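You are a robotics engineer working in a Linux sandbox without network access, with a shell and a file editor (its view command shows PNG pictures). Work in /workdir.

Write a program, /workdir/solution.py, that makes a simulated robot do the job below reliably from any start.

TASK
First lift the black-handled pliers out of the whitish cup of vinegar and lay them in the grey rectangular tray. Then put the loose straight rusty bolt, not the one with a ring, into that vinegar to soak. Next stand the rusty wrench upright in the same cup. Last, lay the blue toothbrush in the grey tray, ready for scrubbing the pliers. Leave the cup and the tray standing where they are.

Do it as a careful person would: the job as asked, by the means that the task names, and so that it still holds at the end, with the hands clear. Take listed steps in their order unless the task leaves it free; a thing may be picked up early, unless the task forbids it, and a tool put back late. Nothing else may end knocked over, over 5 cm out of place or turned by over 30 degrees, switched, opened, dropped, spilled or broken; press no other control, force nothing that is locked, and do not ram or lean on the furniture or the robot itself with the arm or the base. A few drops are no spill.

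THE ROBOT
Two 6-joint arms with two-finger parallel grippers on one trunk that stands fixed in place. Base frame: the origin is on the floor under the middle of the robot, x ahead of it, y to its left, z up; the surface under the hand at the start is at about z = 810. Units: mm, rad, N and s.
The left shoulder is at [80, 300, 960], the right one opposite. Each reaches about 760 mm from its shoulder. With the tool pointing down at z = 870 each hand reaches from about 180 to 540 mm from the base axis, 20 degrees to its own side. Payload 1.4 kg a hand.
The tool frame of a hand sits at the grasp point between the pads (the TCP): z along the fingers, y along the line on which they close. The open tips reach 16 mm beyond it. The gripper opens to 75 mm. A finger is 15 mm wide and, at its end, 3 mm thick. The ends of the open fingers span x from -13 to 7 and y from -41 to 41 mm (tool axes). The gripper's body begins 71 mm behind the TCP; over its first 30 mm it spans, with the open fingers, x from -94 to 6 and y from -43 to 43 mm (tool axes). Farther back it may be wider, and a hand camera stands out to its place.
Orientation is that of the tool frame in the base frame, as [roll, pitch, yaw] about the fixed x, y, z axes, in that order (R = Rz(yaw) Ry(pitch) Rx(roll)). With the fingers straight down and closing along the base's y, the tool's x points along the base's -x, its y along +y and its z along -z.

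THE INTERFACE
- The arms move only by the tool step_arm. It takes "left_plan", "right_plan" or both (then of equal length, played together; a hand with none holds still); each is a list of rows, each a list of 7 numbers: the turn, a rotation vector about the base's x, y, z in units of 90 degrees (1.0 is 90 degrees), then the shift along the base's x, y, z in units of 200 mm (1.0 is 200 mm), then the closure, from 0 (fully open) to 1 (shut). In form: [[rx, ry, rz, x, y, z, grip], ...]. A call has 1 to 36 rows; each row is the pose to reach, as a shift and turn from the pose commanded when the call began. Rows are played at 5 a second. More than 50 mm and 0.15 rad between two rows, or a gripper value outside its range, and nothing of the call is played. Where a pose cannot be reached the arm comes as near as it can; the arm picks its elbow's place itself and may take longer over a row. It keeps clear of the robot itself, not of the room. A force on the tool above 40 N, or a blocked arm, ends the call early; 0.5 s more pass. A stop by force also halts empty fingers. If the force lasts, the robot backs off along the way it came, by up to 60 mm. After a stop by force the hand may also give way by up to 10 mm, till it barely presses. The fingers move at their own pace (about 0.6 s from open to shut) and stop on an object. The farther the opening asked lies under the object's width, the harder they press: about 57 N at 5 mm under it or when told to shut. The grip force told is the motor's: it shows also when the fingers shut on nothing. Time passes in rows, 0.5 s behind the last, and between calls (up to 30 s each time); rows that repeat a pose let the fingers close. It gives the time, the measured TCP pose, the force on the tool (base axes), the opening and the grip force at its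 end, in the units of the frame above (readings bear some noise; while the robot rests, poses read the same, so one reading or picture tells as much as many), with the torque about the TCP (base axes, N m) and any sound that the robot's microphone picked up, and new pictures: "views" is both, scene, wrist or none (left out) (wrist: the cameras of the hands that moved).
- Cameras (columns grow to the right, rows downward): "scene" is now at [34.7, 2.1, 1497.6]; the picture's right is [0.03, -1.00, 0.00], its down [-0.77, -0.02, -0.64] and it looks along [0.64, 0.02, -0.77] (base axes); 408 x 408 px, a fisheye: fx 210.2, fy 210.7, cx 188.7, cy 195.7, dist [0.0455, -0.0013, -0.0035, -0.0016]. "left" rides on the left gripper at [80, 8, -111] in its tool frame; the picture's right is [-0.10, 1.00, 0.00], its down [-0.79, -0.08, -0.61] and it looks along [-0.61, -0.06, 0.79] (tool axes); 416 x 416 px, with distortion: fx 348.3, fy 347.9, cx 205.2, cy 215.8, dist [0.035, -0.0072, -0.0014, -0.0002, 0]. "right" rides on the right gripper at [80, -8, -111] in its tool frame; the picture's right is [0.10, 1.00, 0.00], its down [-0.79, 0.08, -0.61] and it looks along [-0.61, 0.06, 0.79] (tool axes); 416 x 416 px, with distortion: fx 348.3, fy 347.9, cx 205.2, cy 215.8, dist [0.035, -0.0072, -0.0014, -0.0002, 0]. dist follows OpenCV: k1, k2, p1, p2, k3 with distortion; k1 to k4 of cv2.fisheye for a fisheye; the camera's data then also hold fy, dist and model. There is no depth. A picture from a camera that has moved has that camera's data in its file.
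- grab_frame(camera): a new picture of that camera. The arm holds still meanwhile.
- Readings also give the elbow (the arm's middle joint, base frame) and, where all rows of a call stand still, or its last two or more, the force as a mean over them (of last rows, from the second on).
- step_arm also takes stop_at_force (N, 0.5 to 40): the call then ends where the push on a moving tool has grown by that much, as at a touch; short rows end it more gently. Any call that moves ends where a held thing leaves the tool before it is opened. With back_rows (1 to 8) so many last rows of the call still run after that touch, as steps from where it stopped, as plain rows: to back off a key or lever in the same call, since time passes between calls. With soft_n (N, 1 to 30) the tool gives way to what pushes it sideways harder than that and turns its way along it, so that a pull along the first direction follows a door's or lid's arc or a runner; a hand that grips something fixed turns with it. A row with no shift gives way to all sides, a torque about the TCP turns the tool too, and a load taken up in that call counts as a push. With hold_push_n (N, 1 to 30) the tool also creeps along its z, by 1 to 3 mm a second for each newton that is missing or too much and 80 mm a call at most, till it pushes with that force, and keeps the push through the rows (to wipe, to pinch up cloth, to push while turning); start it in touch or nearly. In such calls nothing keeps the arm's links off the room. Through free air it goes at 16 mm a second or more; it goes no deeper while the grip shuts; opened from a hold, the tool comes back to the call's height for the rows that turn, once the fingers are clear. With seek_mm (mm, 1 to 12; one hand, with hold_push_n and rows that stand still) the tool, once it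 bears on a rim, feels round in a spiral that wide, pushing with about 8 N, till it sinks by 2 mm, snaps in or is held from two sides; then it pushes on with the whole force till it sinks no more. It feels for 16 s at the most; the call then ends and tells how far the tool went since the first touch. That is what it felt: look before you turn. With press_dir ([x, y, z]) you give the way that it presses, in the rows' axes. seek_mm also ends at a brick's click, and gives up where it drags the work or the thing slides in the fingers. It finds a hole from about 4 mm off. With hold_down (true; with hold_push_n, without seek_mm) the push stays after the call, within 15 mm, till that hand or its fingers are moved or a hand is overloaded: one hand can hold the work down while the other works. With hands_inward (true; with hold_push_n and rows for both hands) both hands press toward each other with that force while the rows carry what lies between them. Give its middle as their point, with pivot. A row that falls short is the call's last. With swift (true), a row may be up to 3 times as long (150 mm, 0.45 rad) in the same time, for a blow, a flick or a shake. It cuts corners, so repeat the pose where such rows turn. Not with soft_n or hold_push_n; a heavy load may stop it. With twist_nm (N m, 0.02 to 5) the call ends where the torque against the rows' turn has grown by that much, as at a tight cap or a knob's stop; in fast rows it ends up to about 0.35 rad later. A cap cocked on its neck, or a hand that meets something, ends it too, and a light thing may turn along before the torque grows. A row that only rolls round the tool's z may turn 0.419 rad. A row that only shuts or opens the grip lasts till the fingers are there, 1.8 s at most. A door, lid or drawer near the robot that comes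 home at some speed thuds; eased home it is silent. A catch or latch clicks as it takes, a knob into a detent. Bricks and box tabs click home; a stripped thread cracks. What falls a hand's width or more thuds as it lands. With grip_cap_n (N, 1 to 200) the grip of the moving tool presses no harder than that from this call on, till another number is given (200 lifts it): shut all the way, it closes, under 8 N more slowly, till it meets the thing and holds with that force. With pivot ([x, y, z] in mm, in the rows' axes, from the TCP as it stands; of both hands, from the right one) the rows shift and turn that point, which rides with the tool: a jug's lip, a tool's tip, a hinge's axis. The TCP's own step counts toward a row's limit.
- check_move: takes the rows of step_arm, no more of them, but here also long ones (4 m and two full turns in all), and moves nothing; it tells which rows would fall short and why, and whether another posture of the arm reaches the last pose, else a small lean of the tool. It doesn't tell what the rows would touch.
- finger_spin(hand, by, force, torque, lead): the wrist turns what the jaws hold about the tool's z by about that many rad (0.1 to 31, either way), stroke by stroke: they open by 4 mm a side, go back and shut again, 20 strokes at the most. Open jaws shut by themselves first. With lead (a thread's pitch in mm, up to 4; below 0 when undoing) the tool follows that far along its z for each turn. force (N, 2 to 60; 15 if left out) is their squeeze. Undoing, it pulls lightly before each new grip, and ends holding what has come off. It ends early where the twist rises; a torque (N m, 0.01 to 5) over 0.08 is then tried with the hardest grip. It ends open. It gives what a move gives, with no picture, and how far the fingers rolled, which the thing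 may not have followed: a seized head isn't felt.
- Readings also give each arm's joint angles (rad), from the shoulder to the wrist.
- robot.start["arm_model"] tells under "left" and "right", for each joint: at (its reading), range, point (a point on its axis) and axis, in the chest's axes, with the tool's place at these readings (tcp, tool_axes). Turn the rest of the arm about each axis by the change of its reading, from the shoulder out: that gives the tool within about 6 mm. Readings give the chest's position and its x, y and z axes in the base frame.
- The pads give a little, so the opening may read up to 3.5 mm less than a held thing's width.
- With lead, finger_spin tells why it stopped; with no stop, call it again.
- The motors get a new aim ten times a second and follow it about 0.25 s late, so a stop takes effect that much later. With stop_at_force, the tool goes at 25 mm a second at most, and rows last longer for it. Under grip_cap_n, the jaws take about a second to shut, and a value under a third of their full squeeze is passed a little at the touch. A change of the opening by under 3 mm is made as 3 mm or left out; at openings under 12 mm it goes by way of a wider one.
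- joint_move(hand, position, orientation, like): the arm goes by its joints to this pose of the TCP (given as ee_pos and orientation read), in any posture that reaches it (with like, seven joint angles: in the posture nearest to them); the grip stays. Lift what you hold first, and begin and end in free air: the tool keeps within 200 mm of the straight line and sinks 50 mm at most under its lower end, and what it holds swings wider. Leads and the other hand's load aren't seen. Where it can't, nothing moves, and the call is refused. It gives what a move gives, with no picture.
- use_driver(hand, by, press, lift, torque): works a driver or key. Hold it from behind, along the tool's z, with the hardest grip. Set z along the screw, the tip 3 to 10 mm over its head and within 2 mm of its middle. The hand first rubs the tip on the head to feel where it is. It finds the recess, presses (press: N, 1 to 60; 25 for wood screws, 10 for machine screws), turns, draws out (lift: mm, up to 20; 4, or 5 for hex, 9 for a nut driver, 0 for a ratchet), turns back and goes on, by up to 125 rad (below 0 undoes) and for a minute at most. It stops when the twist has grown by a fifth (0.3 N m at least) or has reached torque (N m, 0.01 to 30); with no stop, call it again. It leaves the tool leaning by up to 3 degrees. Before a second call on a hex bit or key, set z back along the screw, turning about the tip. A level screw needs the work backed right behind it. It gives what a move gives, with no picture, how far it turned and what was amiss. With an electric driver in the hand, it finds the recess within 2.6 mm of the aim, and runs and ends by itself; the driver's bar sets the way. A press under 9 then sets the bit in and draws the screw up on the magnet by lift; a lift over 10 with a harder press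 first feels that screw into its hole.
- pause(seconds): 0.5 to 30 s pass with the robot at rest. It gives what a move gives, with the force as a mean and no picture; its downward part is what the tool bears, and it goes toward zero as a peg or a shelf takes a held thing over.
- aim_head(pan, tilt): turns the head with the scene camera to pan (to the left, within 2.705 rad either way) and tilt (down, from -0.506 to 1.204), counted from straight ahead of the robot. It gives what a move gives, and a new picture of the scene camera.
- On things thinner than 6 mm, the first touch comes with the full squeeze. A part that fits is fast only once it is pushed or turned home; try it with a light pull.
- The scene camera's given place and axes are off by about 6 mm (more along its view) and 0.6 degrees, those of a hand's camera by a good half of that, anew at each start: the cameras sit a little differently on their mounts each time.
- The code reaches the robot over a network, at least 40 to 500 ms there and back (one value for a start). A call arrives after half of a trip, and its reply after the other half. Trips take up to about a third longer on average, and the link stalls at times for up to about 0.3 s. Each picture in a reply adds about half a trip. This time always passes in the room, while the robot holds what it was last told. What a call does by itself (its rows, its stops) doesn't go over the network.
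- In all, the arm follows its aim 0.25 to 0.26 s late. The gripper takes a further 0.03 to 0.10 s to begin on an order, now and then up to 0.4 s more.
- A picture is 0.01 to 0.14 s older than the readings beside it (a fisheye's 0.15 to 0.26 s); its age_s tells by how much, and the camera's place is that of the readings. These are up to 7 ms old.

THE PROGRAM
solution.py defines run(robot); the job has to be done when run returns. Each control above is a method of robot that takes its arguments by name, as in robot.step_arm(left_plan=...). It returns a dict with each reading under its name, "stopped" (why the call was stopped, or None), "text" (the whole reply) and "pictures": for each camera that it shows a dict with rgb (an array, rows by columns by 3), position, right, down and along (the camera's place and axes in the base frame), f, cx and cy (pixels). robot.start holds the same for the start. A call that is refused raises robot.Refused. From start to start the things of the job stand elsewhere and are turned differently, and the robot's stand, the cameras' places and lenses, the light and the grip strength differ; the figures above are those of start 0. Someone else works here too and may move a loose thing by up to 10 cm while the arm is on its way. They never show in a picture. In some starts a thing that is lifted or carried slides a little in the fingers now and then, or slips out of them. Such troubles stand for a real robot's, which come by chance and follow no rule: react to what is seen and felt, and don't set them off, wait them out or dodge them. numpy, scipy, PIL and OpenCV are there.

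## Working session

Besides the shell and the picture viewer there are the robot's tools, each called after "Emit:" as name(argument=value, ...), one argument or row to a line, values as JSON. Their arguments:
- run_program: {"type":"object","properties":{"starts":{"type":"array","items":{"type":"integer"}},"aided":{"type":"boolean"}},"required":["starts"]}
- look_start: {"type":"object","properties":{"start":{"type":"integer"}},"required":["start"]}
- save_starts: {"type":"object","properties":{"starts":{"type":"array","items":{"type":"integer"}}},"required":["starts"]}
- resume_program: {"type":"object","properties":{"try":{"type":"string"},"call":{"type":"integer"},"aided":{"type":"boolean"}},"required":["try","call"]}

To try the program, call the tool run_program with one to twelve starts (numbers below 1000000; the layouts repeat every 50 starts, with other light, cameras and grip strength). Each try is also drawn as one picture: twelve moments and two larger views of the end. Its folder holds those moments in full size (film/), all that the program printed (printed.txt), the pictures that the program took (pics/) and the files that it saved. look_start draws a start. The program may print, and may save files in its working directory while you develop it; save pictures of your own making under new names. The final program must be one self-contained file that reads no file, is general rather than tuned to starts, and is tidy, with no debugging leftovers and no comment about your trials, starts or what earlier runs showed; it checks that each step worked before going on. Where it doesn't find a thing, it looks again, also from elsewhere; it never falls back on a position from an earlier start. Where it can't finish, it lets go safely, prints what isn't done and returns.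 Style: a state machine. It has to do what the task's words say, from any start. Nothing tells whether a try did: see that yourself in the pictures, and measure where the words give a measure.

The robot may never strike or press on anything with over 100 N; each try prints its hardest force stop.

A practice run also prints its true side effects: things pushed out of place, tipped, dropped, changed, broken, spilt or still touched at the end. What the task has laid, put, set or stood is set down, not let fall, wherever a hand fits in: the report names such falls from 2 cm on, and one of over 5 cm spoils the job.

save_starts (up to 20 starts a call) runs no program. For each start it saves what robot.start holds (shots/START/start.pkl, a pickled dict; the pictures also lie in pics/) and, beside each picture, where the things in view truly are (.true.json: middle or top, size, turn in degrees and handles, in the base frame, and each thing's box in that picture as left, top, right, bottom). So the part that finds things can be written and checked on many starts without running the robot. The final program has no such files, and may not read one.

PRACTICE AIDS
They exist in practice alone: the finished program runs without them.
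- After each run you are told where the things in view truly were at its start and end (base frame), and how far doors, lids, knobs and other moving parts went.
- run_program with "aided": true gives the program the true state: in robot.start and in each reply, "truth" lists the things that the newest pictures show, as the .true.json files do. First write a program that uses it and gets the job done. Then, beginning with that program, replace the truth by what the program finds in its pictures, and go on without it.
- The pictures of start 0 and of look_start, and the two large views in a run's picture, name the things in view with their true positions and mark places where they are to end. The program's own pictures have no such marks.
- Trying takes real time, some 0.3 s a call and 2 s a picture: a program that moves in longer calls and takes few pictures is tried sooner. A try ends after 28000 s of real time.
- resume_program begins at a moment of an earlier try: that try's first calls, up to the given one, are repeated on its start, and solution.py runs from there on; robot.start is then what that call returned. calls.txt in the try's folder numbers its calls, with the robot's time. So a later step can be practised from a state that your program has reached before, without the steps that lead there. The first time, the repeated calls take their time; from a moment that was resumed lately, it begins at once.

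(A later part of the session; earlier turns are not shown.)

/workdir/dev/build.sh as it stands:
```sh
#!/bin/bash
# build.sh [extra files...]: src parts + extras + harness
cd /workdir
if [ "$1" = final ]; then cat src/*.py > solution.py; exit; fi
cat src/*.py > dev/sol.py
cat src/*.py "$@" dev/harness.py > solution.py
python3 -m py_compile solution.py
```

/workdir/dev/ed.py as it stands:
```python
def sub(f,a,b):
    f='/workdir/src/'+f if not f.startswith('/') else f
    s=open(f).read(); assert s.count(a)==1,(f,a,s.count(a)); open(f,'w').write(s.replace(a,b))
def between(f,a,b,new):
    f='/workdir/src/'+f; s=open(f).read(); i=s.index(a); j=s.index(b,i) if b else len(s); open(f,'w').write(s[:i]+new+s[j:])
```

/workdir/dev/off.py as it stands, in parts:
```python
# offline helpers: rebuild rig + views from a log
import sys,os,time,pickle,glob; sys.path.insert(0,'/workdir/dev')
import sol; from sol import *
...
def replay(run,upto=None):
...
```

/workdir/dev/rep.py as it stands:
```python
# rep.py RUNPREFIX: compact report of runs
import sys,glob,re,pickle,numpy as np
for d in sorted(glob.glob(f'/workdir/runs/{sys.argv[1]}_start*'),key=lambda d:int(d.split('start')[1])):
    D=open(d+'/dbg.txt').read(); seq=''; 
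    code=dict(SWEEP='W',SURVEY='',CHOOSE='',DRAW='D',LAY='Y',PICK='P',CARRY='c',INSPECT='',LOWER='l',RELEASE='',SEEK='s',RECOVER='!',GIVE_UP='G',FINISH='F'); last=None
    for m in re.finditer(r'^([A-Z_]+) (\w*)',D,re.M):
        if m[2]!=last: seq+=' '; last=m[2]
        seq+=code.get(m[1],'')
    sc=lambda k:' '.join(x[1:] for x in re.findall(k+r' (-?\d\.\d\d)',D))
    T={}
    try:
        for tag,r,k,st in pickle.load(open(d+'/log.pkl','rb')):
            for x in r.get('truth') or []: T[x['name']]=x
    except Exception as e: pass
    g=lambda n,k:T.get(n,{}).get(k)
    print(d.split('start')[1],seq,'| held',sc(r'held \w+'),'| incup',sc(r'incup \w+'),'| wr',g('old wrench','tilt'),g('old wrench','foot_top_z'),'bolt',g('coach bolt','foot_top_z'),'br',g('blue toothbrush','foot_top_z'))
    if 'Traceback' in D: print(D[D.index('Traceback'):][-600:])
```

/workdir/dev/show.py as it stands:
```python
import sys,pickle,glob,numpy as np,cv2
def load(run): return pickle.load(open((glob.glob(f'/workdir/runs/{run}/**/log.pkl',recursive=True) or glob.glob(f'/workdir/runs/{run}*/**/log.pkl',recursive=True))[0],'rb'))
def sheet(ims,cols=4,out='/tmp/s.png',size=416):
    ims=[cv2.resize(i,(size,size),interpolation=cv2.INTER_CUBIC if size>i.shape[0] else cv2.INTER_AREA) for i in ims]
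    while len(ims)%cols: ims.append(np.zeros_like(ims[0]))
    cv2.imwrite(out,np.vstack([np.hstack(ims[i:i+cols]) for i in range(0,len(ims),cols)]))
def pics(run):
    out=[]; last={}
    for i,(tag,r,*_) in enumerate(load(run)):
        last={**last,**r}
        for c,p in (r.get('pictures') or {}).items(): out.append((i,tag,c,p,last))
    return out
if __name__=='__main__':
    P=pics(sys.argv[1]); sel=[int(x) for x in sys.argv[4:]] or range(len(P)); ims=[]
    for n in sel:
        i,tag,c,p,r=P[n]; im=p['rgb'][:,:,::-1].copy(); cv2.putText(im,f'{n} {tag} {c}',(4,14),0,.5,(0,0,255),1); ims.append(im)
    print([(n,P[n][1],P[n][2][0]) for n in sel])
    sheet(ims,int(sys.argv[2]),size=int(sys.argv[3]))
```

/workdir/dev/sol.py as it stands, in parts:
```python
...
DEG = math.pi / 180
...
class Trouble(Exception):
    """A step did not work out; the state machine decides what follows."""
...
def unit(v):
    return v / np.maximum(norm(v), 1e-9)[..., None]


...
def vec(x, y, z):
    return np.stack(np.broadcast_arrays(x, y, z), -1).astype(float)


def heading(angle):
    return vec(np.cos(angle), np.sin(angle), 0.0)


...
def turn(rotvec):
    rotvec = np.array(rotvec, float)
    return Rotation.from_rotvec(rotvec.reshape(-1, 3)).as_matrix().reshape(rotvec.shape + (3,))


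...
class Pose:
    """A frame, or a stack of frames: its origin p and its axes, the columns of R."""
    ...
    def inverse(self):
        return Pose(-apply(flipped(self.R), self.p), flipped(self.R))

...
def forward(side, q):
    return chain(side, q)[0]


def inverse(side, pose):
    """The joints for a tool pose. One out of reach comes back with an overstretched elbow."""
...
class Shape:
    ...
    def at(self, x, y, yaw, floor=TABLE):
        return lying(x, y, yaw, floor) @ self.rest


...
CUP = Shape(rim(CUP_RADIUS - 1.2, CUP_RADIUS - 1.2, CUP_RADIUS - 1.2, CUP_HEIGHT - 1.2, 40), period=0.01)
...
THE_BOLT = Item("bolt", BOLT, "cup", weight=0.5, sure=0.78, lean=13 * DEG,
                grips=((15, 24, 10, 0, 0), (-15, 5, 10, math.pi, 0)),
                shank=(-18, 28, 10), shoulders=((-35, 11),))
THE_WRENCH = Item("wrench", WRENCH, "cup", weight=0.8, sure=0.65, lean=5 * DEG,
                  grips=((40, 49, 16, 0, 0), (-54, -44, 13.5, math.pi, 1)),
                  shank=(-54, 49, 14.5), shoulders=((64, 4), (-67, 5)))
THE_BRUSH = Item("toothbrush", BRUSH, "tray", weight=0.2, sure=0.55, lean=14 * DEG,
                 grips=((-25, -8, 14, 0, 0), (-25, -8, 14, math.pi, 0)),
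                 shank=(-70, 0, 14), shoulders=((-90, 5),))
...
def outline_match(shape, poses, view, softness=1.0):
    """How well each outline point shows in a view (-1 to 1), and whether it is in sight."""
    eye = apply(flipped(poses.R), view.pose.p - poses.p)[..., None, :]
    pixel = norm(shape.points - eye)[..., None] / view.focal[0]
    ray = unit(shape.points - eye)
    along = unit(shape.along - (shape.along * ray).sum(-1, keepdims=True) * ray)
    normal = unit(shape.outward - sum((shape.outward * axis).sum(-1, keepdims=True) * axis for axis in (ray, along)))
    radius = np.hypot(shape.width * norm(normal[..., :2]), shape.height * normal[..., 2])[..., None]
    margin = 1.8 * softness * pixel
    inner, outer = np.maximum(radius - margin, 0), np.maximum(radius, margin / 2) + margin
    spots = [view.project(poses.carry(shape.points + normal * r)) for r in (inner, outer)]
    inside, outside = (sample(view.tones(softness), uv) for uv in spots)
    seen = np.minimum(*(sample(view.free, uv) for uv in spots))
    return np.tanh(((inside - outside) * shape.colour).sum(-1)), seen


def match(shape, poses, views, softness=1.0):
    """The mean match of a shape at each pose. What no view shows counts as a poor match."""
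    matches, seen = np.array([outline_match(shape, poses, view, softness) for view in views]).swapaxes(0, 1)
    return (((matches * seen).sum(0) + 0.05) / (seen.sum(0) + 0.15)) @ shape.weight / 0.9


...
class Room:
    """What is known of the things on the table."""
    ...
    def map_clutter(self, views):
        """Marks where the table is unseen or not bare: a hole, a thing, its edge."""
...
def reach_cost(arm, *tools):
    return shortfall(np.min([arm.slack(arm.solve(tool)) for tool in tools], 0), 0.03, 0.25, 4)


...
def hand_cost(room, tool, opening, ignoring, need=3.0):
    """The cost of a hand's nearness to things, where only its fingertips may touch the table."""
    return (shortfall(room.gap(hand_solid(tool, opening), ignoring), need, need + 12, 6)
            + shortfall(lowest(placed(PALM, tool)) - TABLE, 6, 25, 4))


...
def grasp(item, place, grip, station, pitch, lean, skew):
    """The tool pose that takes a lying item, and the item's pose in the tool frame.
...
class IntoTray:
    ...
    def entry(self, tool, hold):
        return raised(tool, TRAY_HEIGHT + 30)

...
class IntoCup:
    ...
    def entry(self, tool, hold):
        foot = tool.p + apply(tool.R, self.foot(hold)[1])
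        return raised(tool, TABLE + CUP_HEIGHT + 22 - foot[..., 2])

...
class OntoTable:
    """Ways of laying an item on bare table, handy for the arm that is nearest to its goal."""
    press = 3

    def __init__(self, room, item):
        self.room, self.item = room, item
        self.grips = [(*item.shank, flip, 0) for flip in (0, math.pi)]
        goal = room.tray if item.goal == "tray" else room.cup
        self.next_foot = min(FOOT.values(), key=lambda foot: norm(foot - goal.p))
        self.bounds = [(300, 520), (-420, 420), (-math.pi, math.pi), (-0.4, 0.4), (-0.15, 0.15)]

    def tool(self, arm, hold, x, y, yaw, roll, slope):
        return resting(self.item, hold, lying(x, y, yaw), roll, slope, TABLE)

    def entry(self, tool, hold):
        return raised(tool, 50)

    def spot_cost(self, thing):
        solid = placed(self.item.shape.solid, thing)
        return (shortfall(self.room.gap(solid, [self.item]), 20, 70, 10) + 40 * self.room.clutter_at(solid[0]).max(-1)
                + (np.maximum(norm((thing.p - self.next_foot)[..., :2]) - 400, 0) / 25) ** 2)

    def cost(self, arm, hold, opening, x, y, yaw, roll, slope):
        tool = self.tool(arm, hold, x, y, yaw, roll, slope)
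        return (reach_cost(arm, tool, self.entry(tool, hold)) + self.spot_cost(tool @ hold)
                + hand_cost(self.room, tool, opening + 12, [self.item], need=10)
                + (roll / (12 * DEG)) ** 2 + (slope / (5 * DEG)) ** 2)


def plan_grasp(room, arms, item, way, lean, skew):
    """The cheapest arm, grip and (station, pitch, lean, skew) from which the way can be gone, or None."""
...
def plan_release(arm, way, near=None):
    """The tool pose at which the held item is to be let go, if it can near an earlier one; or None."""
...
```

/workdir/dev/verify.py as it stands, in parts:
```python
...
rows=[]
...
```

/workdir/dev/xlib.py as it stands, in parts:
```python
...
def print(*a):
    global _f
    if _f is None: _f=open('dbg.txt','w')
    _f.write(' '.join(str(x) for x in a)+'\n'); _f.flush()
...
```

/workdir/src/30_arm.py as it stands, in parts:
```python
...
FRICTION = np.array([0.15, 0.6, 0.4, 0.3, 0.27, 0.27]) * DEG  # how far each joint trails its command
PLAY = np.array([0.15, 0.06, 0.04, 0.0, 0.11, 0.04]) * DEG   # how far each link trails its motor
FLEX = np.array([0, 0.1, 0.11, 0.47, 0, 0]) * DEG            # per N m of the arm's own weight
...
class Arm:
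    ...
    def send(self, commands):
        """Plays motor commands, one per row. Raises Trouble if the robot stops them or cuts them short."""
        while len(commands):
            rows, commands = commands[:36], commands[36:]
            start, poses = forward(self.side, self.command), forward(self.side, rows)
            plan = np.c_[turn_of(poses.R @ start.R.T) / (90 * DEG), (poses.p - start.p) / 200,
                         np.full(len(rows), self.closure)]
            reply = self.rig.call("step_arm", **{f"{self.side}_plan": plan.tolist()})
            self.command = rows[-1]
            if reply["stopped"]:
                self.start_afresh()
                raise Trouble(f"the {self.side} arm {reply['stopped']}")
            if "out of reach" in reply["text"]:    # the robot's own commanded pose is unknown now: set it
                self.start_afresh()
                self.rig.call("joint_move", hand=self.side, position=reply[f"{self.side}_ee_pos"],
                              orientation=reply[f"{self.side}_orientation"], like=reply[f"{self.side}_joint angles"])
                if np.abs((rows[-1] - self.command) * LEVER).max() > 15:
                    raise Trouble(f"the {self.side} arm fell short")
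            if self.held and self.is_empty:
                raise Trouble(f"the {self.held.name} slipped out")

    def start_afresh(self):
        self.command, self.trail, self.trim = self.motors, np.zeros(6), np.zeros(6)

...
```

```bash
cd /workdir/dev; grep -n "bolt" -A3 ../runs/031_start41/dbg.txt | grep -v "lying\|shifted" | cut -c1-130 | sed -n 1,48p; cat > t_blk.py <<'E'
from off import *
np.set_printoptions(precision=3,suppress=True,linewidth=200)
L=load(sys.argv[1]); side='right'
for n,(tag,r,k,st) in enumerate(L):
    if r.get('stopped') and 'blocked' in r['stopped']:
        for m in (n-1,n):
            tag,r,k,st=L[m]
            if side+'_ee_pos' not in r: continue
            P=Pose(r[side+'_ee_pos'],Rotation.from_euler('xyz',r[side+'_orientation']).as_matrix())
            plan=np.array(k.get(side+'_plan',[[0]*7]))
            print(m,tag,'q',inverse(side,P),'cmd-before',st[side]['command'],'p',P.p,'F',r[side+'_contact_force'],'last row',plan[-1,:6]*[90,90,90,200,200,200],len(plan))
        print('   read',r[side+'_joint angles'])
print(L[n0:=[i for i,x in enumerate(L) if x[1].get('stopped') and 'blocked' in x[1]['stopped']][0]][1]['text'][:500])
E
OMP_NUM_THREADS=1 python3 t_blk.py 031_start41
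```

```text
65:CHOOSE bolt call 93 pic 26 t=286
66:PICK bolt call 93 pic 26 t=286
67-   grasp IntoCup ('right', 0, array([24. ,  0.9,  3.8,  0. ]))
68-   #29 again BOLT 0.86 [439.4 -26.6 818.4] yaw -20 moved [3.6 2.6 0. ] -0.2
69-   settle [-2.2  1.2  0.7] -> [ 1.3  0.  -0.1] 3
--
71:   TROUBLE the fingers closed to 0 mm on the bolt
72:RECOVER bolt call 102 pic 27 t=305
73:SEEK bolt call 104 pic 27 t=308
75:CHOOSE bolt call 108 pic 28 t=318
76:PICK bolt call 108 pic 28 t=318
77-   grasp IntoCup ('right', 0, array([24. , -7.6, -0.5,  0. ]))
78-   #31 again BOLT 0.88 [396.2  56.2 818.4] yaw -67 moved [-1.1  3.2  0. ] 0.3
79-   settle [-0.5 -0.1 -0.2] -> [-0.5 -0.1 -0.2] 0
--
81:CARRY bolt call 115 pic 29 t=336
82-   settle [-0.3  1.5  1.6] -> [-0.3  1.5  1.6] 0
83:INSPECT bolt call 116 pic 29 t=344
84-   #32 held BOLT 0.84 [ 649.8  100.9 1013.5] yaw 39 slid [ 0.7  0.  -9.9] pitch -0 chg 10
85-   #33 again CUP 0.85 [651.9 106.6 810. ] yaw -15 moved [-5.9 -0.4  0. ] -10.3
--
88:CARRY bolt call 118 pic 30 t=350
89-   STOP 118 stopped in row 2 (right hand): the arm was blocked; the commanded pose is now the measured one
90-   TROUBLE the right arm stopped in row 2 (right hand): the arm was blocked; the commanded pose is now the measured one
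91:RECOVER bolt call 119 pic 30 t=353
92:CARRY bolt call 120 pic 30 t=356
93-   STOP 121 stopped in row 2 (right hand): the arm was blocked; the commanded pose is now the measured one
94-   TROUBLE the right arm stopped in row 2 (right hand): the arm was blocked; the commanded pose is now the measured one
95:RECOVER bolt call 122 pic 30 t=363
96:CARRY bolt call 123 pic 30 t=366
97-   settle [-1.4 -1.5  2.4] -> [-0.6 -0.4 -2.9] 2
98:INSPECT bolt call 126 pic 30 t=377
99-   #36 held BOLT 0.83 [389.2  77.9 870.1] yaw 152 slid [-2.1  0.4  6.6] pitch -1 chg 8
100:LOWER bolt call 128 pic 31 t=384
101-   settle [1.1 2.4 8.8] -> [0.5 1.2 2.4] 2
102:RELEASE bolt call 131 pic 31 t=389
103:SEEK bolt call 134 pic 31 t=395
105:CHOOSE bolt call 137 pic 32 t=406
106:PICK bolt call 137 pic 32 t=406
107-   grasp IntoCup ('right', 0, array([23.7, -6.5, -1.8,  0. ]))
108-   #38 again BOLT 0.89 [390.7  86.  818.4] yaw 155 moved [2.  1.4 0. ] 0.2
109-   settle [1.3 1.4 5.7] -> [-0.8 -0.4  0.9] 4
--
111:CARRY bolt call 150 pic 33 t=439
112-   settle [-1.   0.4  6.1] -> [ 0.6  0.9 -0.4] 2
113:INSPECT bolt call 153 pic 33 t=451
114-   #39 held BOLT 0.85 [ 654.8  103.1 1011.1] yaw 46 slid [-1.  -1.5 -7.7] pitch -5 chg 11
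115-   #40 again CUP 0.84 [653.3 105.9 810. ] yaw 8 moved [0.  1.2 0. ] 12.0
118 carry q [ 0.585  0.969  0.706  0.035 -0.067 -0.051] cmd-before [ 0.579  0.973  0.661  0.026 -0.067 -0.054] p [ 654.6  104.8 1066.9] F [8.2, 4.8, 1.3] last row [ 0.3   -0.485  0.056 -3.807 -1.8    6.869] 2
   read [0.585, 0.969, 0.0, 0.705, 0.035, 1.504, -0.051]
120 carry q [ 0.586  0.983  0.611  0.069 -0.067 -0.05 ] cmd-before [ 0.586  0.994  0.598  0.073 -0.067 -0.048] p [ 655.9  106.2 1094.9] F [-7.4, -6.6, -3.2] last row [0 0 0 0 0 0] 1
121 carry q [ 0.59   0.982  0.676  0.033 -0.058 -0.051] cmd-before [ 0.586  0.994  0.598  0.073 -0.067 -0.048] p [ 655.8  107.9 1072.7] F [-0.1, -1.3, -1.2] last row [ 0.535 -1.26  -0.468 -3.049  1.523  3.123] 2
   read [0.59, 0.983, 0.0, 0.675, 0.033, 1.513, -0.051]
155 carry q [ 0.603  0.983  0.677  0.027  0.004 -0.033] cmd-before [ 0.591  0.962  0.678  0.016 -0.031 -0.034] p [ 656.3  108.2 1073. ] F [-10.3, -8.4, -3.8] last row [-0.25   0.838 -1.293 -3.249  5.176 -5.664] 2
156 carry q [ 0.604  0.984  0.67   0.038  0.004 -0.032] cmd-before [ 0.608  0.969  0.674  0.027  0.008 -0.026] p [ 655.6  108.6 1072.7] F [1.9, 1.2, 1.0] last row [ 0.598 -0.859  0.    -0.421 -0.293 10.135] 2
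   read [0.604, 0.984, 0.0, 0.67, 0.037, 1.574, -0.031]
157 carry q [ 0.604  0.984  0.672  0.037  0.004 -0.032] cmd-before [ 0.604  0.984  0.67   0.038  0.004 -0.032] p [ 655.7  108.4 1072.5] F [2.1, 2.0, 0.3] last row [0 0 0 0 0 0] 1
158 carry q [ 0.6    0.959  0.686  0.061 -0.006 -0.033] cmd-before [ 0.604  0.984  0.67   0.038  0.004 -0.032] p [ 652.1  104.6 1077. ] F [-4.9, -3.3, -2.2] last row [ 0.594 -1.046  0.532 -3.084 -6.788 25.553] 2
   read [0.6, 0.96, 0.0, 0.688, 0.059, 1.567, -0.033]
clock: 353.1
left_ee_pos: [549.3, 250.4, 1082.7]
left_orientation: [2.735, 0.77, 1.902]
left_contact_force: [-0.8, 0.3, -1.2]
left_wrist_torque: [-0.01, -0.02, -0.02]
left_opening: 74.1
left_grasp_force: 0.0
left_joint angles: [0.002, 0.354, 0.0, 1.171, 0.892, 1.077, -0.88]
left_elbow: [171.9, 300.1, 1208.0]
right_ee_pos: [654.6, 104.8, 1066.9]
right_orientation: [-2.852, 1.426, -2.196]
right_contact_force: [8.2, 4.8, 1.3]
right_wrist_torque: [-0.08, 0.08, 0.0]
right_opening: 8.5
right_grasp_for
```

```bash
cd /workdir/dev; cat > t_blk2.py <<'E'
from off import *
np.set_printoptions(precision=3,suppress=True,linewidth=200)
L=load(sys.argv[1]); side=sys.argv[2]
for a in sys.argv[3:]:
  lo,hi=map(int,a.split('-'))
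  for m in range(lo,hi+1):
    tag,r,k,st=L[m]
    if side+'_plan' not in k: continue
    P=Pose(r[side+'_ee_pos'],Rotation.from_euler('xyz',r[side+'_orientation']).as_matrix())
    plan=np.array(k[side+'_plan']); s=forward(side,st[side]['command'])
    C=Pose(s.p+plan[-1,3:6]*200,turn(plan[-1,:3]*90*DEG)@s.R); q=inverse(side,P)
    print(m,tag[:5],len(plan),'t%.1f'%r['clock'],'q',q[:4],'q-cmd deg',((q-inverse(side,C))/DEG).round(1),'p-cmd',(P.p-C.p).round(0),'F',np.round(r[side+'_contact_force']),'STOP' if r['stopped'] else '', [l for l in r['text'].split('\n') if not l.startswith(('left','right','clock','chest','head'))][:2] if r['stopped'] and m<120 else '')
E
OMP_NUM_THREADS=1 python3 t_blk2.py 031_start41 right 113-123 149-172
```

```text
113 pick 6 t333.5 q [0.641 0.805 1.303 0.87 ] q-cmd deg [-0.2 -1.1 -0.5  0.2  0.1 -0.3] p-cmd [ 5.  1. 11.] F [-0. -1.  4.]  
114 pick 7 t335.7 q [0.636 0.759 1.182 1.052] q-cmd deg [-0.   0.9  1.  -0.6  0.   0.1] p-cmd [ -2.  -2. -13.] F [ 5.  4. -2.]  
115 carry 34 t344.5 q [0.586 0.971 0.659 0.046] q-cmd deg [ 0.4 -0.1 -0.1  1.2  0.2  0.1] p-cmd [-4.  3. -3.] F [5. 4. 2.]  
118 carry 2 t353.1 q [0.585 0.969 0.706 0.035] q-cmd deg [ 0.3  1.8 -0.1  1.8 -0.   0.2] p-cmd [ -1.   4. -28.] F [8. 5. 1.] STOP ['stops so far: 1', 'stopped in row 2 (right hand): the arm was blocked; the commanded pose is now the measured one']
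119 recov 4 t355.7 q [0.587 0.982 0.614 0.067] q-cmd deg [ 0.  -0.7  0.9 -0.3  0.1 -0.1] p-cmd [-1. -1.  3.] F [-3. -1. -1.]  
121 carry 2 t362.8 q [0.59  0.982 0.676 0.033] q-cmd deg [-0.3  1.4  0.   1.4 -0.4  0. ] p-cmd [  2.  -1. -23.] F [-0. -1. -1.] STOP 
122 recov 4 t365.6 q [0.589 0.946 0.628 0.078] q-cmd deg [-0.1  0.3 -0.1  0.2  0.  -0.1] p-cmd [ 1. -0. -3.] F [-8. -6. -4.]  
123 carry 34 t374.4 q [1.042 0.897 0.893 1.201] q-cmd deg [-0.5 -0.1 -1.7  1.4 -1.7  0.1] p-cmd [0. 1. 7.] F [-2. -6. -1.]  
149 pick 7 t439.4 q [1.043 0.894 0.891 1.182] q-cmd deg [-0.4  1.5 -1.5  1.6 -1.  -0.5] p-cmd [ 0. -2. -7.] F [-0.  0. -3.]  
150 carry 35 t448.6 q [0.595 0.96  0.684 0.008] q-cmd deg [ 0.3 -0.9  0.9  0.5  0.4 -0.5] p-cmd [-3. -0.  2.] F [-10.  -6.  -2.]  
151 carry 2 t449.7 q [0.595 0.975 0.668 0.006] q-cmd deg [ 0.2 -0.7  0.3 -0.1  0.3 -0.2] p-cmd [-2.  1.  6.] F [-9. -6. -2.]  
152 carry 2 t450.9 q [0.594 0.98  0.663 0.022] q-cmd deg [ 0.2  1.  -0.9  0.4  0.3 -0.2] p-cmd [ 1.  2. -6.] F [7. 5. 2.]  
155 carry 2 t459.1 q [0.603 0.983 0.677 0.027] q-cmd deg [-0.3  0.8  0.2  0.  -0.2 -0.4] p-cmd [  3.  -2. -11.] F [-10.  -8.  -4.]  
156 carry 2 t460.7 q [0.604 0.984 0.67  0.038] q-cmd deg [-0.2  1.2  0.5  0.6 -0.2 -0.3] p-cmd [  3.  -1. -21.] F [2. 1. 1.] STOP 
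158 carry 2 t467.7 q [0.6   0.959 0.686 0.061] q-cmd deg [ 0.3  0.7  1.8 -0.4  0.5  0.1] p-cmd [ -0.   3. -21.] F [-5. -3. -2.] STOP 
159 carry 2 t469.3 q [0.587 0.962 0.658 0.06 ] q-cmd deg [ 0.3 -0.9  1.  -1.1  0.7  0.3] p-cmd [-2.  1.  7.] F [-8. -5. -4.]  
160 carry 2 t470.4 q [0.584 0.978 0.633 0.101] q-cmd deg [ 0.1 -0.4 -0.   0.2  0.3  0.3] p-cmd [-1.  0.  5.] F [-14.  -8.  -5.]  
163 lower 6 t478.6 q [ 0.588  0.954  0.818 -0.072] q-cmd deg [-0.1  1.2 -1.8  1.2  0.2  0.2] p-cmd [ 3.  0. -4.] F [10.  6.  2.]  
164 lower 6 t480.6 q [ 0.594  0.972  0.966 -0.226] q-cmd deg [-0.1  0.  -0.2  0.2  0.1  0.2] p-cmd [ 1. -1.  1.] F [ 4.  2. -0.]  
165 lower 2 t481.7 q [ 0.593  0.97   0.968 -0.225] q-cmd deg [-0.1  0.9 -0.3  0.3 -0.   0.2] p-cmd [  1.  -1. -10.] F [ 5.  2. -1.]  
166 lower 2 t482.9 q [ 0.595  0.969  0.968 -0.229] q-cmd deg [ 0.   1.4 -0.3  0.   0.3  0.2] p-cmd [  2.   0. -14.] F [ 4.  3. -2.]  
167 relea 1 t483.8 q [ 0.595  0.969  0.976 -0.23 ] q-cmd deg [ 0.  -0.   0.4 -0.1 -0.   0. ] p-cmd [-1. -0. -3.] F [ 3.  2. -1.]  
168 relea 4 t485.6 q [ 0.594  0.971  0.973 -0.244] q-cmd deg [-0.1  0.1  0.3 -0.8 -0.3 -0. ] p-cmd [1. 0. 0.] F [4. 3. 0.]  
169 relea 9 t489.5 q [ 0.583  0.945  0.772 -0.054] q-cmd deg [ 0.1 -1.   0.7 -1.7  0.2  0.1] p-cmd [-0. -0. 13.] F [-10.  -7.  -3.]  
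170 seek 28 t495.9 q [-0.873 -0.014  1.638  1.13 ] q-cmd deg [ 0.7 -0.1 -0.3 -0.5  0.2 -0.2] p-cmd [ 4. -1.  2.] F [ 3. -3.  2.]  
```

```bash
cd /workdir/dev; python3 - <<'E'
from ed import *
sub('30_arm.py','''                self.start_afresh()
                raise Trouble(f"the {self.side} arm {reply['stopped']}")
            if "out of reach"''','''                self.start_afresh()
                # At a long reach, friction alone leaves the tool so far behind that it counts as blocked.
                at_end = not len(commands) and f"row {len(rows)} " in reply["stopped"]
                if not (at_end and "blocked" in reply["stopped"] and np.abs(rows[-1] - self.motors).max() < MOST_LAG):
                    raise Trouble(f"the {self.side} arm {reply['stopped']}")
            elif "out of reach"''')
sub('30_arm.py','''PLAY = np.array(''','''MOST_LAG = 2.5 * DEG                                       # how far it may, with nothing in the way
PLAY = np.array(''')
E
python3 - <<'E'
import re
p='/workdir/src/30_arm.py'; L=open(p).read().split('\n')
for i,l in enumerate(L[:12]):
    m=re.match(r'^([A-Z_]+ = .*?)\s+# (.*)$',l)
    if m: L[i]=m[1].ljust(62)+'# '+m[2]
open(p,'w').write('\n'.join(L))
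E
sed -n 1,10p ../src/30_arm.py; awk 'length>120{print FILENAME": "FNR}' ../src/*.py; ./build.sh
python3 verify.py 030_start40:580,211,619,6 030_start42:689,160,685,-199 030_start43:522,61,541,-168 030_start44:599,60,685,-152
```

```text
# -------------------------------------------------------------------- arms

STIFFNESS = np.array([80, 80, 80, 10, 10, 10]) * 1e3          # N mm per rad
FRICTION = np.array([0.15, 0.6, 0.4, 0.3, 0.27, 0.27]) * DEG  # how far each joint trails its command
MOST_LAG = 2.5 * DEG                                          # how far it may, with nothing in the way
PLAY = np.array([0.15, 0.06, 0.04, 0.0, 0.11, 0.04]) * DEG    # how far each link trails its motor
FLEX = np.array([0, 0.1, 0.11, 0.47, 0, 0]) * DEG             # per N m of the arm's own weight
LEVER = np.array([550, 550, 400, 240, 170, 60])               # rough mm at the fingers per rad
SPEED = {"fast": 34.0, "carry": 24.0, "slow": 9.0}            # mm per row
```

View /tmp/s.png

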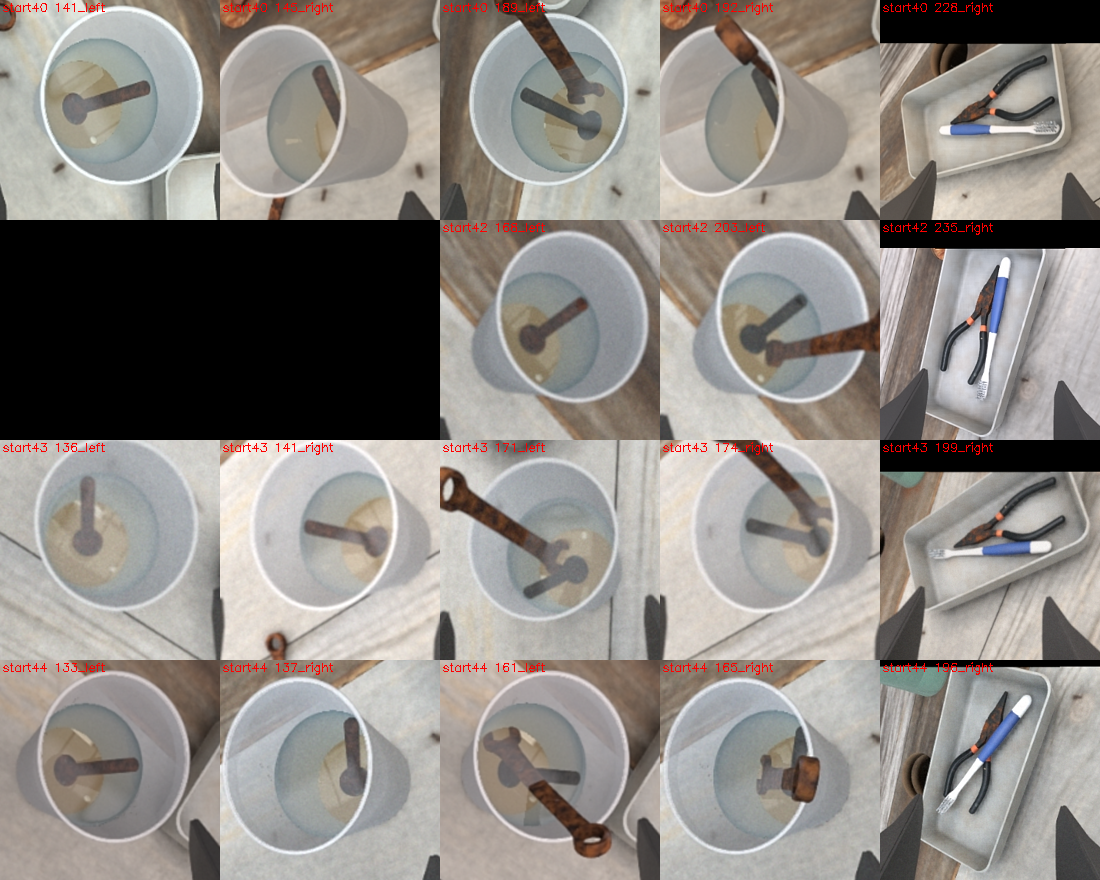

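Emit:
run_program(
  starts=[41,91,141,92,183,165],
  aided=true,
)

```text
start 41: the program ran to its end; ended at 514 s after 189 calls; force stops 0; side effects: none; picture: runs/032_start41/film.png
truly, at the start (base frame, mm): long-nose pliers middle [683.0, 104.0, 889.0], turned -155.0 degrees; soaking tray middle [693.0, -213.0, 832.0], turned 133.0 degrees; coach bolt middle [453.0, -28.0, 822.0], turned -20.0 degrees; fish print cup middle [672.0, 110.0, 877.0], turned -90.0 degrees; old wrench middle [406.0, 186.0, 814.0], turned 9.0 degrees; soak cup top [672.0, 110.0, 814.0], turned -90.0 degrees; blue toothbrush middle [452.0, -284.0, 818.0], turned -51.0 degrees; green toothbrush middle [590.0, -550.0, 818.0], turned -70.0 degrees; pliers handle middle [674.0, 128.0, 893.0], turned to -0.0 degrees (shut 0.0, open 42.0); eye bolt middle [712.0, 400.0, 814.0], turned -60.0 degrees
truly, at the end (base frame, mm): long-nose pliers middle [677.0, -199.0, 819.0], turned 119.0 degrees; soaking tray middle [693.0, -213.0, 832.0], turned 133.0 degrees; fish print cup middle [672.0, 111.0, 877.0], turned -90.0 degrees; old wrench middle [672.0, 140.0, 898.0], turned 111.0 degrees; soak cup top [672.0, 111.0, 814.0], turned -90.0 degrees; blue toothbrush middle [691.0, -205.0, 832.0], turned -45.0 degrees; green toothbrush middle [590.0, -550.0, 818.0], turned -70.0 degrees
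truly, parts that move: pliers handle turns from 0 (shut) to 42 (open) degrees: -0 at the start, -0 to -0 on the way, 0 at the end
Done: the pliers into the tray.
Done: the bolt into the cup.
Trouble in PICK: the left arm stopped in row 7 (left hand): the held thing left the tool; the commanded pose is now the measured one.
Done: the wrench into the cup.
Done: the toothbrush into the tray.

start 91: the program ran to its end; ended at 470 s after 175 calls; force stops 0; side effects: none; picture: runs/032_start91/film.png
truly, at the start (base frame, mm): long-nose pliers middle [683.0, 104.0, 889.0], turned -155.0 degrees; soaking tray middle [693.0, -213.0, 832.0], turned 133.0 degrees; coach bolt middle [453.0, -28.0, 822.0], turned -20.0 degrees; fish print cup middle [672.0, 110.0, 877.0], turned -90.0 degrees; old wrench middle [406.0, 186.0, 814.0], turned 9.0 degrees; soak cup top [672.0, 110.0, 814.0], turned -90.0 degrees; blue toothbrush middle [452.0, -284.0, 818.0], turned -51.0 degrees; green toothbrush middle [590.0, -550.0, 818.0], turned -70.0 degrees; pliers handle middle [674.0, 128.0, 893.0], turned to -0.0 degrees (shut 0.0, open 42.0); steel scourer middle [720.0, -550.0, 827.0], turned -90.0 degrees
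truly, at the end (base frame, mm): long-nose pliers middle [703.0, -181.0, 819.0], turned -42.0 degrees; soaking tray middle [693.0, -213.0, 832.0], turned 133.0 degrees; fish print cup middle [671.0, 111.0, 877.0], turned -90.0 degrees; old wrench middle [674.0, 133.0, 896.0], turned 39.0 degrees; soak cup top [671.0, 111.0, 814.0], turned -90.0 degrees; blue toothbrush middle [689.0, -230.0, 822.0], turned -29.0 degrees; green toothbrush middle [590.0, -550.0, 818.0], turned -70.0 degrees
truly, parts that move: pliers handle turns from 0 (shut) to 42 (open) degrees: -0 at the start, -0 to -0 on the way, -0 at the end
Done: the pliers into the tray.
Done: the bolt into the cup.
Done: the wrench into the cup.
Done: the toothbrush into the tray.

start 141: the program ran to its end; ended at 490 s after 182 calls; force stops 0; side effects: none; picture: runs/032_start141/film.png
truly, at the start (base frame, mm): long-nose pliers middle [683.0, 104.0, 889.0], turned -155.0 degrees; soaking tray middle [693.0, -213.0, 832.0], turned 133.0 degrees; coach bolt middle [453.0, -28.0, 822.0], turned -20.0 degrees; fish print cup middle [672.0, 110.0, 877.0], turned -90.0 degrees; old wrench middle [406.0, 186.0, 814.0], turned 9.0 degrees; soak cup top [672.0, 110.0, 814.0], turned -90.0 degrees; blue toothbrush middle [452.0, -284.0, 818.0], turned -51.0 degrees; green toothbrush middle [590.0, -550.0, 818.0], turned -70.0 degrees; pliers handle middle [674.0, 128.0, 893.0], turned to -0.0 degrees (shut 0.0, open 42.0); eye bolt middle [712.0, 400.0, 814.0], turned -60.0 degrees
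truly, at the end (base frame, mm): long-nose pliers middle [703.0, -180.0, 819.0], turned -44.0 degrees; soaking tray middle [693.0, -213.0, 832.0], turned 133.0 degrees; fish print cup middle [672.0, 111.0, 877.0], turned -90.0 degrees; old wrench middle [676.0, 140.0, 899.0], turned 106.0 degrees; soak cup top [672.0, 111.0, 814.0], turned -90.0 degrees; blue toothbrush middle [682.0, -227.0, 822.0], turned -31.0 degrees; green toothbrush middle [590.0, -550.0, 818.0], turned -70.0 degrees
truly, parts that move: pliers handle turns from 0 (shut) to 42 (open) degrees: -0 at the start, -0 to -0 on the way, -0 at the end
Trouble in INSPECT: the tray's rim cannot be seen.
Done: the pliers into the tray.
Done: the bolt into the cup.
Done: the wrench into the cup.
Done: the toothbrush into the tray.

start 92: the program ran to its end; ended at 688 s after 245 calls; force stops 0; side effects: none; picture: runs/032_start92/film.png
truly, at the start (base frame, mm): long-nose pliers middle [700.0, 154.0, 889.0], turned -155.0 degrees; soaking tray middle [686.0, -199.0, 832.0], turned -86.0 degrees; coach bolt middle [471.0, 76.0, 822.0], turned -170.0 degrees; fish print cup middle [689.0, 160.0, 877.0], turned -90.0 degrees; old wrench middle [484.0, 203.0, 814.0], turned 68.0 degrees; soak cup top [689.0, 160.0, 814.0], turned -90.0 degrees; blue toothbrush middle [514.0, -110.0, 818.0], turned 114.0 degrees; green toothbrush middle [640.0, -500.0, 818.0], turned -70.0 degrees; pliers handle middle [691.0, 178.0, 893.0], turned to -0.0 degrees (shut 0.0, open 42.0)
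truly, at the end (base frame, mm): long-nose pliers middle [690.0, -215.0, 819.0], turned 102.0 degrees; soaking tray middle [685.0, -199.0, 832.0], turned -86.0 degrees; fish print cup middle [688.0, 159.0, 877.0], turned -92.0 degrees; old wrench middle [700.0, 150.0, 892.0], turned 161.0 degrees; soak cup top [688.0, 159.0, 814.0], turned -92.0 degrees; blue toothbrush middle [673.0, -192.0, 822.0], turned 82.0 degrees; green toothbrush middle [640.0, -500.0, 818.0], turned -70.0 degrees
truly, parts that move: pliers handle turns from 0 (shut) to 42 (open) degrees: -0 at the start, -0 to -0 on the way, -0 at the end
Trouble in INSPECT: the tray's rim cannot be seen.
Done: the pliers into the tray.
Done: the bolt into the cup.
Done: the wrench into the cup.
Done: the toothbrush into the tray.

start 183: the program ran to its end; ended at 549 s after 188 calls; force stops 0; side effects: none; picture: runs/032_start183/film.png
truly, at the start (base frame, mm): long-nose pliers middle [676.0, 104.0, 889.0], turned -155.0 degrees; soaking tray middle [642.0, -77.0, 832.0], turned 173.0 degrees; coach bolt middle [448.0, 23.0, 822.0], turned 164.0 degrees; fish print cup middle [665.0, 110.0, 877.0], turned -90.0 degrees; old wrench middle [457.0, 194.0, 814.0], turned 65.0 degrees; soak cup top [665.0, 110.0, 814.0], turned -90.0 degrees; blue toothbrush middle [512.0, -330.0, 818.0], turned -54.0 degrees; green toothbrush middle [590.0, -550.0, 818.0], turned -70.0 degrees; pliers handle middle [667.0, 128.0, 893.0], turned to -0.0 degrees (shut 0.0, open 42.0); eye bolt middle [705.0, 400.0, 814.0], turned -60.0 degrees
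truly, at the end (base frame, mm): long-nose pliers middle [626.0, -40.0, 819.0], turned -7.0 degrees; soaking tray middle [642.0, -77.0, 832.0], turned 173.0 degrees; fish print cup middle [664.0, 110.0, 877.0], turned -90.0 degrees; old wrench middle [673.0, 104.0, 890.0], turned 165.0 degrees; soak cup top [664.0, 110.0, 814.0], turned -90.0 degrees; blue toothbrush middle [624.0, -88.0, 822.0], turned 10.0 degrees; green toothbrush middle [590.0, -550.0, 818.0], turned -70.0 degrees
truly, parts that move: pliers handle turns from 0 (shut) to 42 (open) degrees: -0 at the start, -0 to -0 on the way, -0 at the end
Done: the pliers into the tray.
Done: the bolt into the cup.
Done: the wrench into the cup.
Done: the toothbrush into the tray.

start 165: the program ran to its end; ended at 519 s after 199 calls; force stops 0; side effects: none; picture: runs/032_start165/film.png
truly, at the start (base frame, mm): long-nose pliers middle [655.0, 154.0, 889.0], turned -155.0 degrees; soaking tray middle [721.0, -43.0, 832.0], turned 86.0 degrees; coach bolt middle [415.0, -73.0, 822.0], turned 161.0 degrees; fish print cup middle [644.0, 160.0, 877.0], turned -90.0 degrees; old wrench middle [516.0, 338.0, 814.0], turned -52.0 degrees; blue toothbrush middle [431.0, -241.0, 818.0], turned -134.0 degrees; green toothbrush middle [590.0, -500.0, 818.0], turned -70.0 degrees
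truly, at the end (base frame, mm): long-nose pliers middle [725.0, -65.0, 819.0], turned -75.0 degrees; soaking tray middle [721.0, -43.0, 832.0], turned 86.0 degrees; fish print cup middle [644.0, 160.0, 877.0], turned -90.0 degrees; old wrench middle [630.0, 142.0, 895.0], turned 90.0 degrees; blue toothbrush middle [713.0, -57.0, 829.0], turned 102.0 degrees; green toothbrush middle [590.0, -500.0, 818.0], turned -70.0 degrees
truly, parts that move: pliers handle turns from 0 (shut) to 42 (open) degrees: -0 at the start, -0 to 0.2 on the way, 0 at the end
Done: the pliers into the tray.
Done: the bolt into the cup.
Trouble in PICK: the fingers closed to 0 mm on the wrench.
Trouble in PICK: the left arm stopped in row 5 (left hand): the held thing left the tool; the commanded pose is now the measured one.
Done: the wrench into the cup.
Done: the toothbrush into the tray.
```

```bash
cd /workdir; python3 dev/rep.py 032; grep -c blocked runs/032_*/dbg.txt; grep -h -B1 -A3 "STOP.*blocked" runs/032_*/dbg.txt | cut -c1-120 | head -30; grep -v "lying\|shifted\|settle" runs/032_start92/dbg.txt | cut -c1-120 | sed -n 1,60p
```

```text
41  WDYsPccls Pccls P!sPcls Pccls F | held .52 .57 .84 .85 .64 .64 .62 | incup .69 .73 | wr 92 [810.0, 987.0] bolt [808.0, 898.0] br [821.0, 843.0]
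91  WDYsPccls Pccls Pcls Pccls F | held .74 .73 .89 .89 .68 .62 .62 | incup .42 .78 | wr 80 [809.0, 983.0] bolt [808.0, 899.0] br [813.0, 832.0]
92  WDYsPc!ccls PclsPclsPclsPccls Pcls Pccls F | held .64 .50 .52 .81 .77 .70 .79 .79 .66 .67 .67 | incup .46 .74 | wr 63 [812.0, 972.0] bolt [810.0, 898.0] br [814.0, 831.0]
141  WDYsPc!ccls Pccls Pccls Pcls F | held .69 .75 .77 .87 .88 .73 .70 .66 | incup .64 .76 | wr 90 [810.0, 987.0] bolt [807.0, 891.0] br [813.0, 832.0]
165  WDYsPcls Pcls P!sP!sPccls Pccls F | held .70 .86 .68 .72 .43 .41 | incup .71 .73 | wr 90 [808.0, 982.0] bolt [809.0, 889.0] br [813.0, 846.0]
183  WDYsPcls PsPclsPcls Pccls Pcls F | held .81 .71 .84 .71 .72 .70 | incup .58 .76 | wr 61 [812.0, 969.0] bolt [809.0, 900.0] br [814.0, 831.0]
runs/032_start141/dbg.txt:2
runs/032_start165/dbg.txt:0
runs/032_start183/dbg.txt:0
runs/032_start41/dbg.txt:1
runs/032_start91/dbg.txt:5
runs/032_start92/dbg.txt:0
CARRY bolt call 100 pic 26 t=274
   STOP 100 stopped in row 2 (right hand): the arm was blocked; the commanded pose is now the measured one
   STOP 101 stopped in row 2 (right hand): the arm was blocked; the commanded pose is now the measured one
   settle [ 0.4 -1.6 -9.7] -> [ 1.2 -0.7  6.2] 4
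INSPECT bolt call 105 pic 26 t=281
   #34 held BOLT 0.88 [ 658.2  103.7 1014. ] yaw 41 slid [ 0.  -0.2  0.8] pitch -0 chg 1
--
LOWER bolt call 101 pic 26 t=277
   STOP 104 stopped in row 2 (right hand): the arm was blocked; the commanded pose is now the measured one
   settle [ 0.7  0.9 -5.3] -> [ -2.3  -0.5 -11.6] 2
RELEASE bolt call 105 pic 26 t=284
SEEK bolt call 108 pic 26 t=291
--
CARRY bolt call 96 pic 25 t=261
   STOP 96 stopped in row 2 (right hand): the arm was blocked; the commanded pose is now the measured one
   STOP 97 stopped in row 2 (right hand): the arm was blocked; the commanded pose is now the measured one
   STOP 98 stopped in row 2 (right hand): the arm was blocked; the commanded pose is now the measured one
   settle [ -2.    0.6 -18.7] -> [-0.2  0.7 -2.4] 3
INSPECT bolt call 100 pic 25 t=268
   #30 held BOLT 0.89 [ 656.6  105.7 1004.3] yaw 37 slid [ 0.4 -0.   2.2] pitch 0 chg 2
--
LOWER bolt call 101 pic 26 t=268
   STOP 101 stopped in row 5 (right hand): the arm was blocked; the commanded pose is now the measured one
   settle [0.8 0.1 4.7] -> [1.1 0.1 1. ] 2
RELEASE bolt call 105 pic 26 t=275
   STOP 107 stopped in row 6 (right hand): the arm was blocked; the commanded pose is now the measured one
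SEEK bolt call 108 pic 26 t=281
   #34 incup BOLT 0.42 [669.3 111.7 848.2] yaw 50 tilt 30
CHOOSE bolt call 114 pic 28 t=306
SWEEP pliers call 1 pic 0 t=0
   mismatch 0.77
   cpu 10
SURVEY pliers call 39 pic 16 t=81
   #1 handles HANDLES 0.93 [682.7 150.  889.4] yaw -155 
   #3 handles HANDLES 0.94 [687.7 152.  887.3] yaw -154 
   cpu 12
CHOOSE pliers call 39 pic 16 t=81
DRAW pliers call 39 pic 16 t=81
   #7 again CUP 0.61 [685.9 145.2 810. ] yaw 18 moved [ 7.  -4.8  0. ] 12.1
   #10 handles HANDLES 0.92 [691.  154.1 885.9] yaw -157 
   closed to 63.2
LAY pliers call 48 pic 18 t=132
SEEK pliers call 56 pic 18 t=164
CHOOSE pliers call 59 pic 19 t=174
PICK pliers call 59 pic 19 t=174
   grasp IntoTray ('right', 0, array([19.2, 10.7, -1.8,  0. ]))
   #12 again PLIERS 0.74 [373.8 -28.1 815.5] yaw 99 moved [ 0.1 -0.6  0. ] -1.3
   closed to 21.4
CARRY pliers call 66 pic 20 t=191
INSPECT pliers call 69 pic 20 t=205
   #13 held PLIERS 0.64 [ 694.3 -222.7  901.6] yaw -89 slid [-4.  -0.3  7.4] pitch 1 chg 9
   #14 again TRAY 0.20 [ 679.8 -204.3  810. ] yaw 87 moved [6.  1.6 0. ] -7.1
   TROUBLE the tray's rim cannot be seen
RECOVER pliers call 71 pic 21 t=211
CARRY pliers call 71 pic 21 t=211
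INSPECT pliers call 76 pic 21 t=233
   #17 held PLIERS 0.50 [ 684.7 -211.3  910.9] yaw 101 slid [-5.4  3.5 -0.9] pitch -5 chg 10
   #18 again TRAY 0.68 [ 674.2 -208.1  810. ] yaw 93 moved [ 0.4 -2.3  0. ] -0.2
CARRY pliers call 78 pic 22 t=241
INSPECT pliers call 83 pic 22 t=250
   #21 held PLIERS 0.52 [ 685.4 -213.7  914.5] yaw 101 slid [-0.2  2.5  2.3] pitch -2 chg 7
   #22 again TRAY 0.67 [ 674.2 -207.8  810. ] yaw 93 moved [ 0.  -1.2  0. ] 0.0
LOWER pliers call 84 pic 23 t=250
RELEASE pliers call 88 pic 23 t=257
SEEK pliers call 91 pic 23 t=263
   #26 again TRAY 0.88 [ 677.  -207.1  810. ] yaw 94 moved [ 2.8 -0.2  0. ] 0.4
CHOOSE pliers call 96 pic 24 t=278
CHOOSE bolt call 96 pic 24 t=278
PICK bolt call 96 pic 24 t=278
   grasp IntoCup None
   grasp OntoTable ('left', 1, array([25.2,  6.3,  0.5,  0. ]))
   #29 again BOLT 0.93 [464.5  67.8 818.4] yaw -171 moved [ 0.8 -1.1  0. ] -0.3
   closed to 8.6
CARRY bolt call 104 pic 25 t=304
INSPECT bolt call 107 pic 25 t=310
   #30 held BOLT 0.81 [442.5 353.8 867.1] yaw -177 slid [0.4 0.1 1.1] pitch -0 chg 1
LOWER bolt call 109 pic 26 t=318
RELEASE bolt call 112 pic 26 t=323
SEEK bolt call 115 pic 26 t=329
CHOOSE bolt call 119 pic 27 t=340
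PICK bolt call 119 pic 27 t=340
   grasp IntoCup None
   grasp OntoTable ('left', 1, array([20.9,  0.1, -0.2,  0. ]))
   #32 again BOLT 0.92 [445.6 354.  818.4] yaw -177 moved [ 2.  -0.4  0. ] 0.1
   closed to 8.9
CARRY bolt call 126 pic 28 t=356
INSPECT bolt call 127 pic 28 t=359
   #33 held BOLT 0.77 [433.5 349.5 866.6] yaw -150 slid [-1.7  1.2  0.6] pitch 0 chg 2
LOWER bolt call 129 pic 29 t=367
```

```bash
cd /workdir/dev; cat > t_regrasp.py <<'E'
from off import *
run='032_start92'; L=load(run); rig,V,T=replay(run,upto=97); st=L[96][3]; R=st['room']
room=Room(); room.cup=Pose(*R['cup']); room.tray=Pose(*R['tray']); room.other_cups=[Pose(*c) for c in R['others']]
room.map_clutter(V[:16]); arms=list(rig.arms.values()); rng=np.random.default_rng(1)
for item,cup in ((THE_BOLT,(686,150)),(THE_BOLT,(660,20)),(THE_WRENCH,(686,150)),(THE_BRUSH,(686,150))):
    room.cup=CUP.at(*cup,0); out=[]
    for k in range(10 if item is THE_BOLT else 6):
        room.places={item:item.shape.at(rng.uniform(340,500),rng.uniform(-300,250) if item is not THE_BRUSH else rng.uniform(150,350),rng.uniform(-3.14,3.14))}
        for n in range(6):
            if plan_grasp(room,arms,item,(IntoCup if item.goal=='cup' else IntoTray)(room,item),item.lean,0): break
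            way=OntoTable(room,item); p=plan_grasp(room,arms,item,way,item.lean,0)
            if not p: n=-1; break
            arm,grip,how=p; arm.hold=grasp(item,room.places[item],grip,*how)[1]; del room.places[item]
            t=plan_release(arm,way)@arm.hold; room.places[item]=item.shape.at(*t.p[:2],t.yaw)
        out.append(n)
    print(item.name,cup,out,flush=True)
E
cp sol.py /tmp/sol_before.py; mkdir -p /tmp/b && cp off.py show.py t_regrasp.py /tmp/b/ && cp sol.py /tmp/b/ && sed -i "s#sys.path.insert(0,'/workdir/dev')#sys.path.insert(0,'/tmp/b')#" /tmp/b/off.py
python3 - <<'E'
from ed import *
sub('70_planning.py','''        return (reach_cost(arm, tool, self.entry(tool, hold)) + self.spot_cost(tool @ hold)
                + hand_cost(self.room, tool, opening + 12, [self.item], need=10)
''','''        away = (heading(yaw) * unit((vec(x, y, 0) - self.next_foot) * [1, 1, 0])).sum(-1)    # as its first grip needs
        return (reach_cost(arm, tool, self.entry(tool, hold)) + self.spot_cost(tool @ hold) + 3 * (1 - away)
                + hand_cost(self.room, tool, opening + 12, [self.item], need=10)
''')
sub('70_planning.py','''    """Ways of laying an item on bare table, handy for the arm that is nearest to its goal."""''','''    """Ways of laying an item on bare table, near the arm that is nearest to its goal and pointing away from it."""''')
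sub('70_planning.py','''.sum(-1)    # as its first grip needs''','''.sum(-1)''')
E
./build.sh; (cd /tmp/b; OMP_NUM_THREADS=1 python3 t_regrasp.py > /tmp/o1) & OMP_NUM_THREADS=1 python3 t_regrasp.py > /tmp/o2; wait; echo before; cat /tmp/o1; echo after; cat /tmp/o2; awk 'length>120{print FILENAME": "FNR}' ../src/*.py
```

```text
before
bolt (686, 150) [0, 0, 0, 0, 0, 0, 0, 0, 0, 1]
bolt (660, 20) [0, 0, 0, 0, 0, 0, 0, 0, 0, 0]
wrench (686, 150) [0, 0, 0, 0, 0, 0]
toothbrush (686, 150) [1, 0, 0, 0, 1, 1]
after
bolt (686, 150) [0, 0, 0, 0, 0, 0, 0, 0, 0, 1]
bolt (660, 20) [0, 0, 0, 0, 0, 0, 0, 0, 0, 0]
wrench (686, 150) [0, 0, 0, 0, 0, 0]
toothbrush (686, 150) [1, 0, 0, 0, 1, 1]
```

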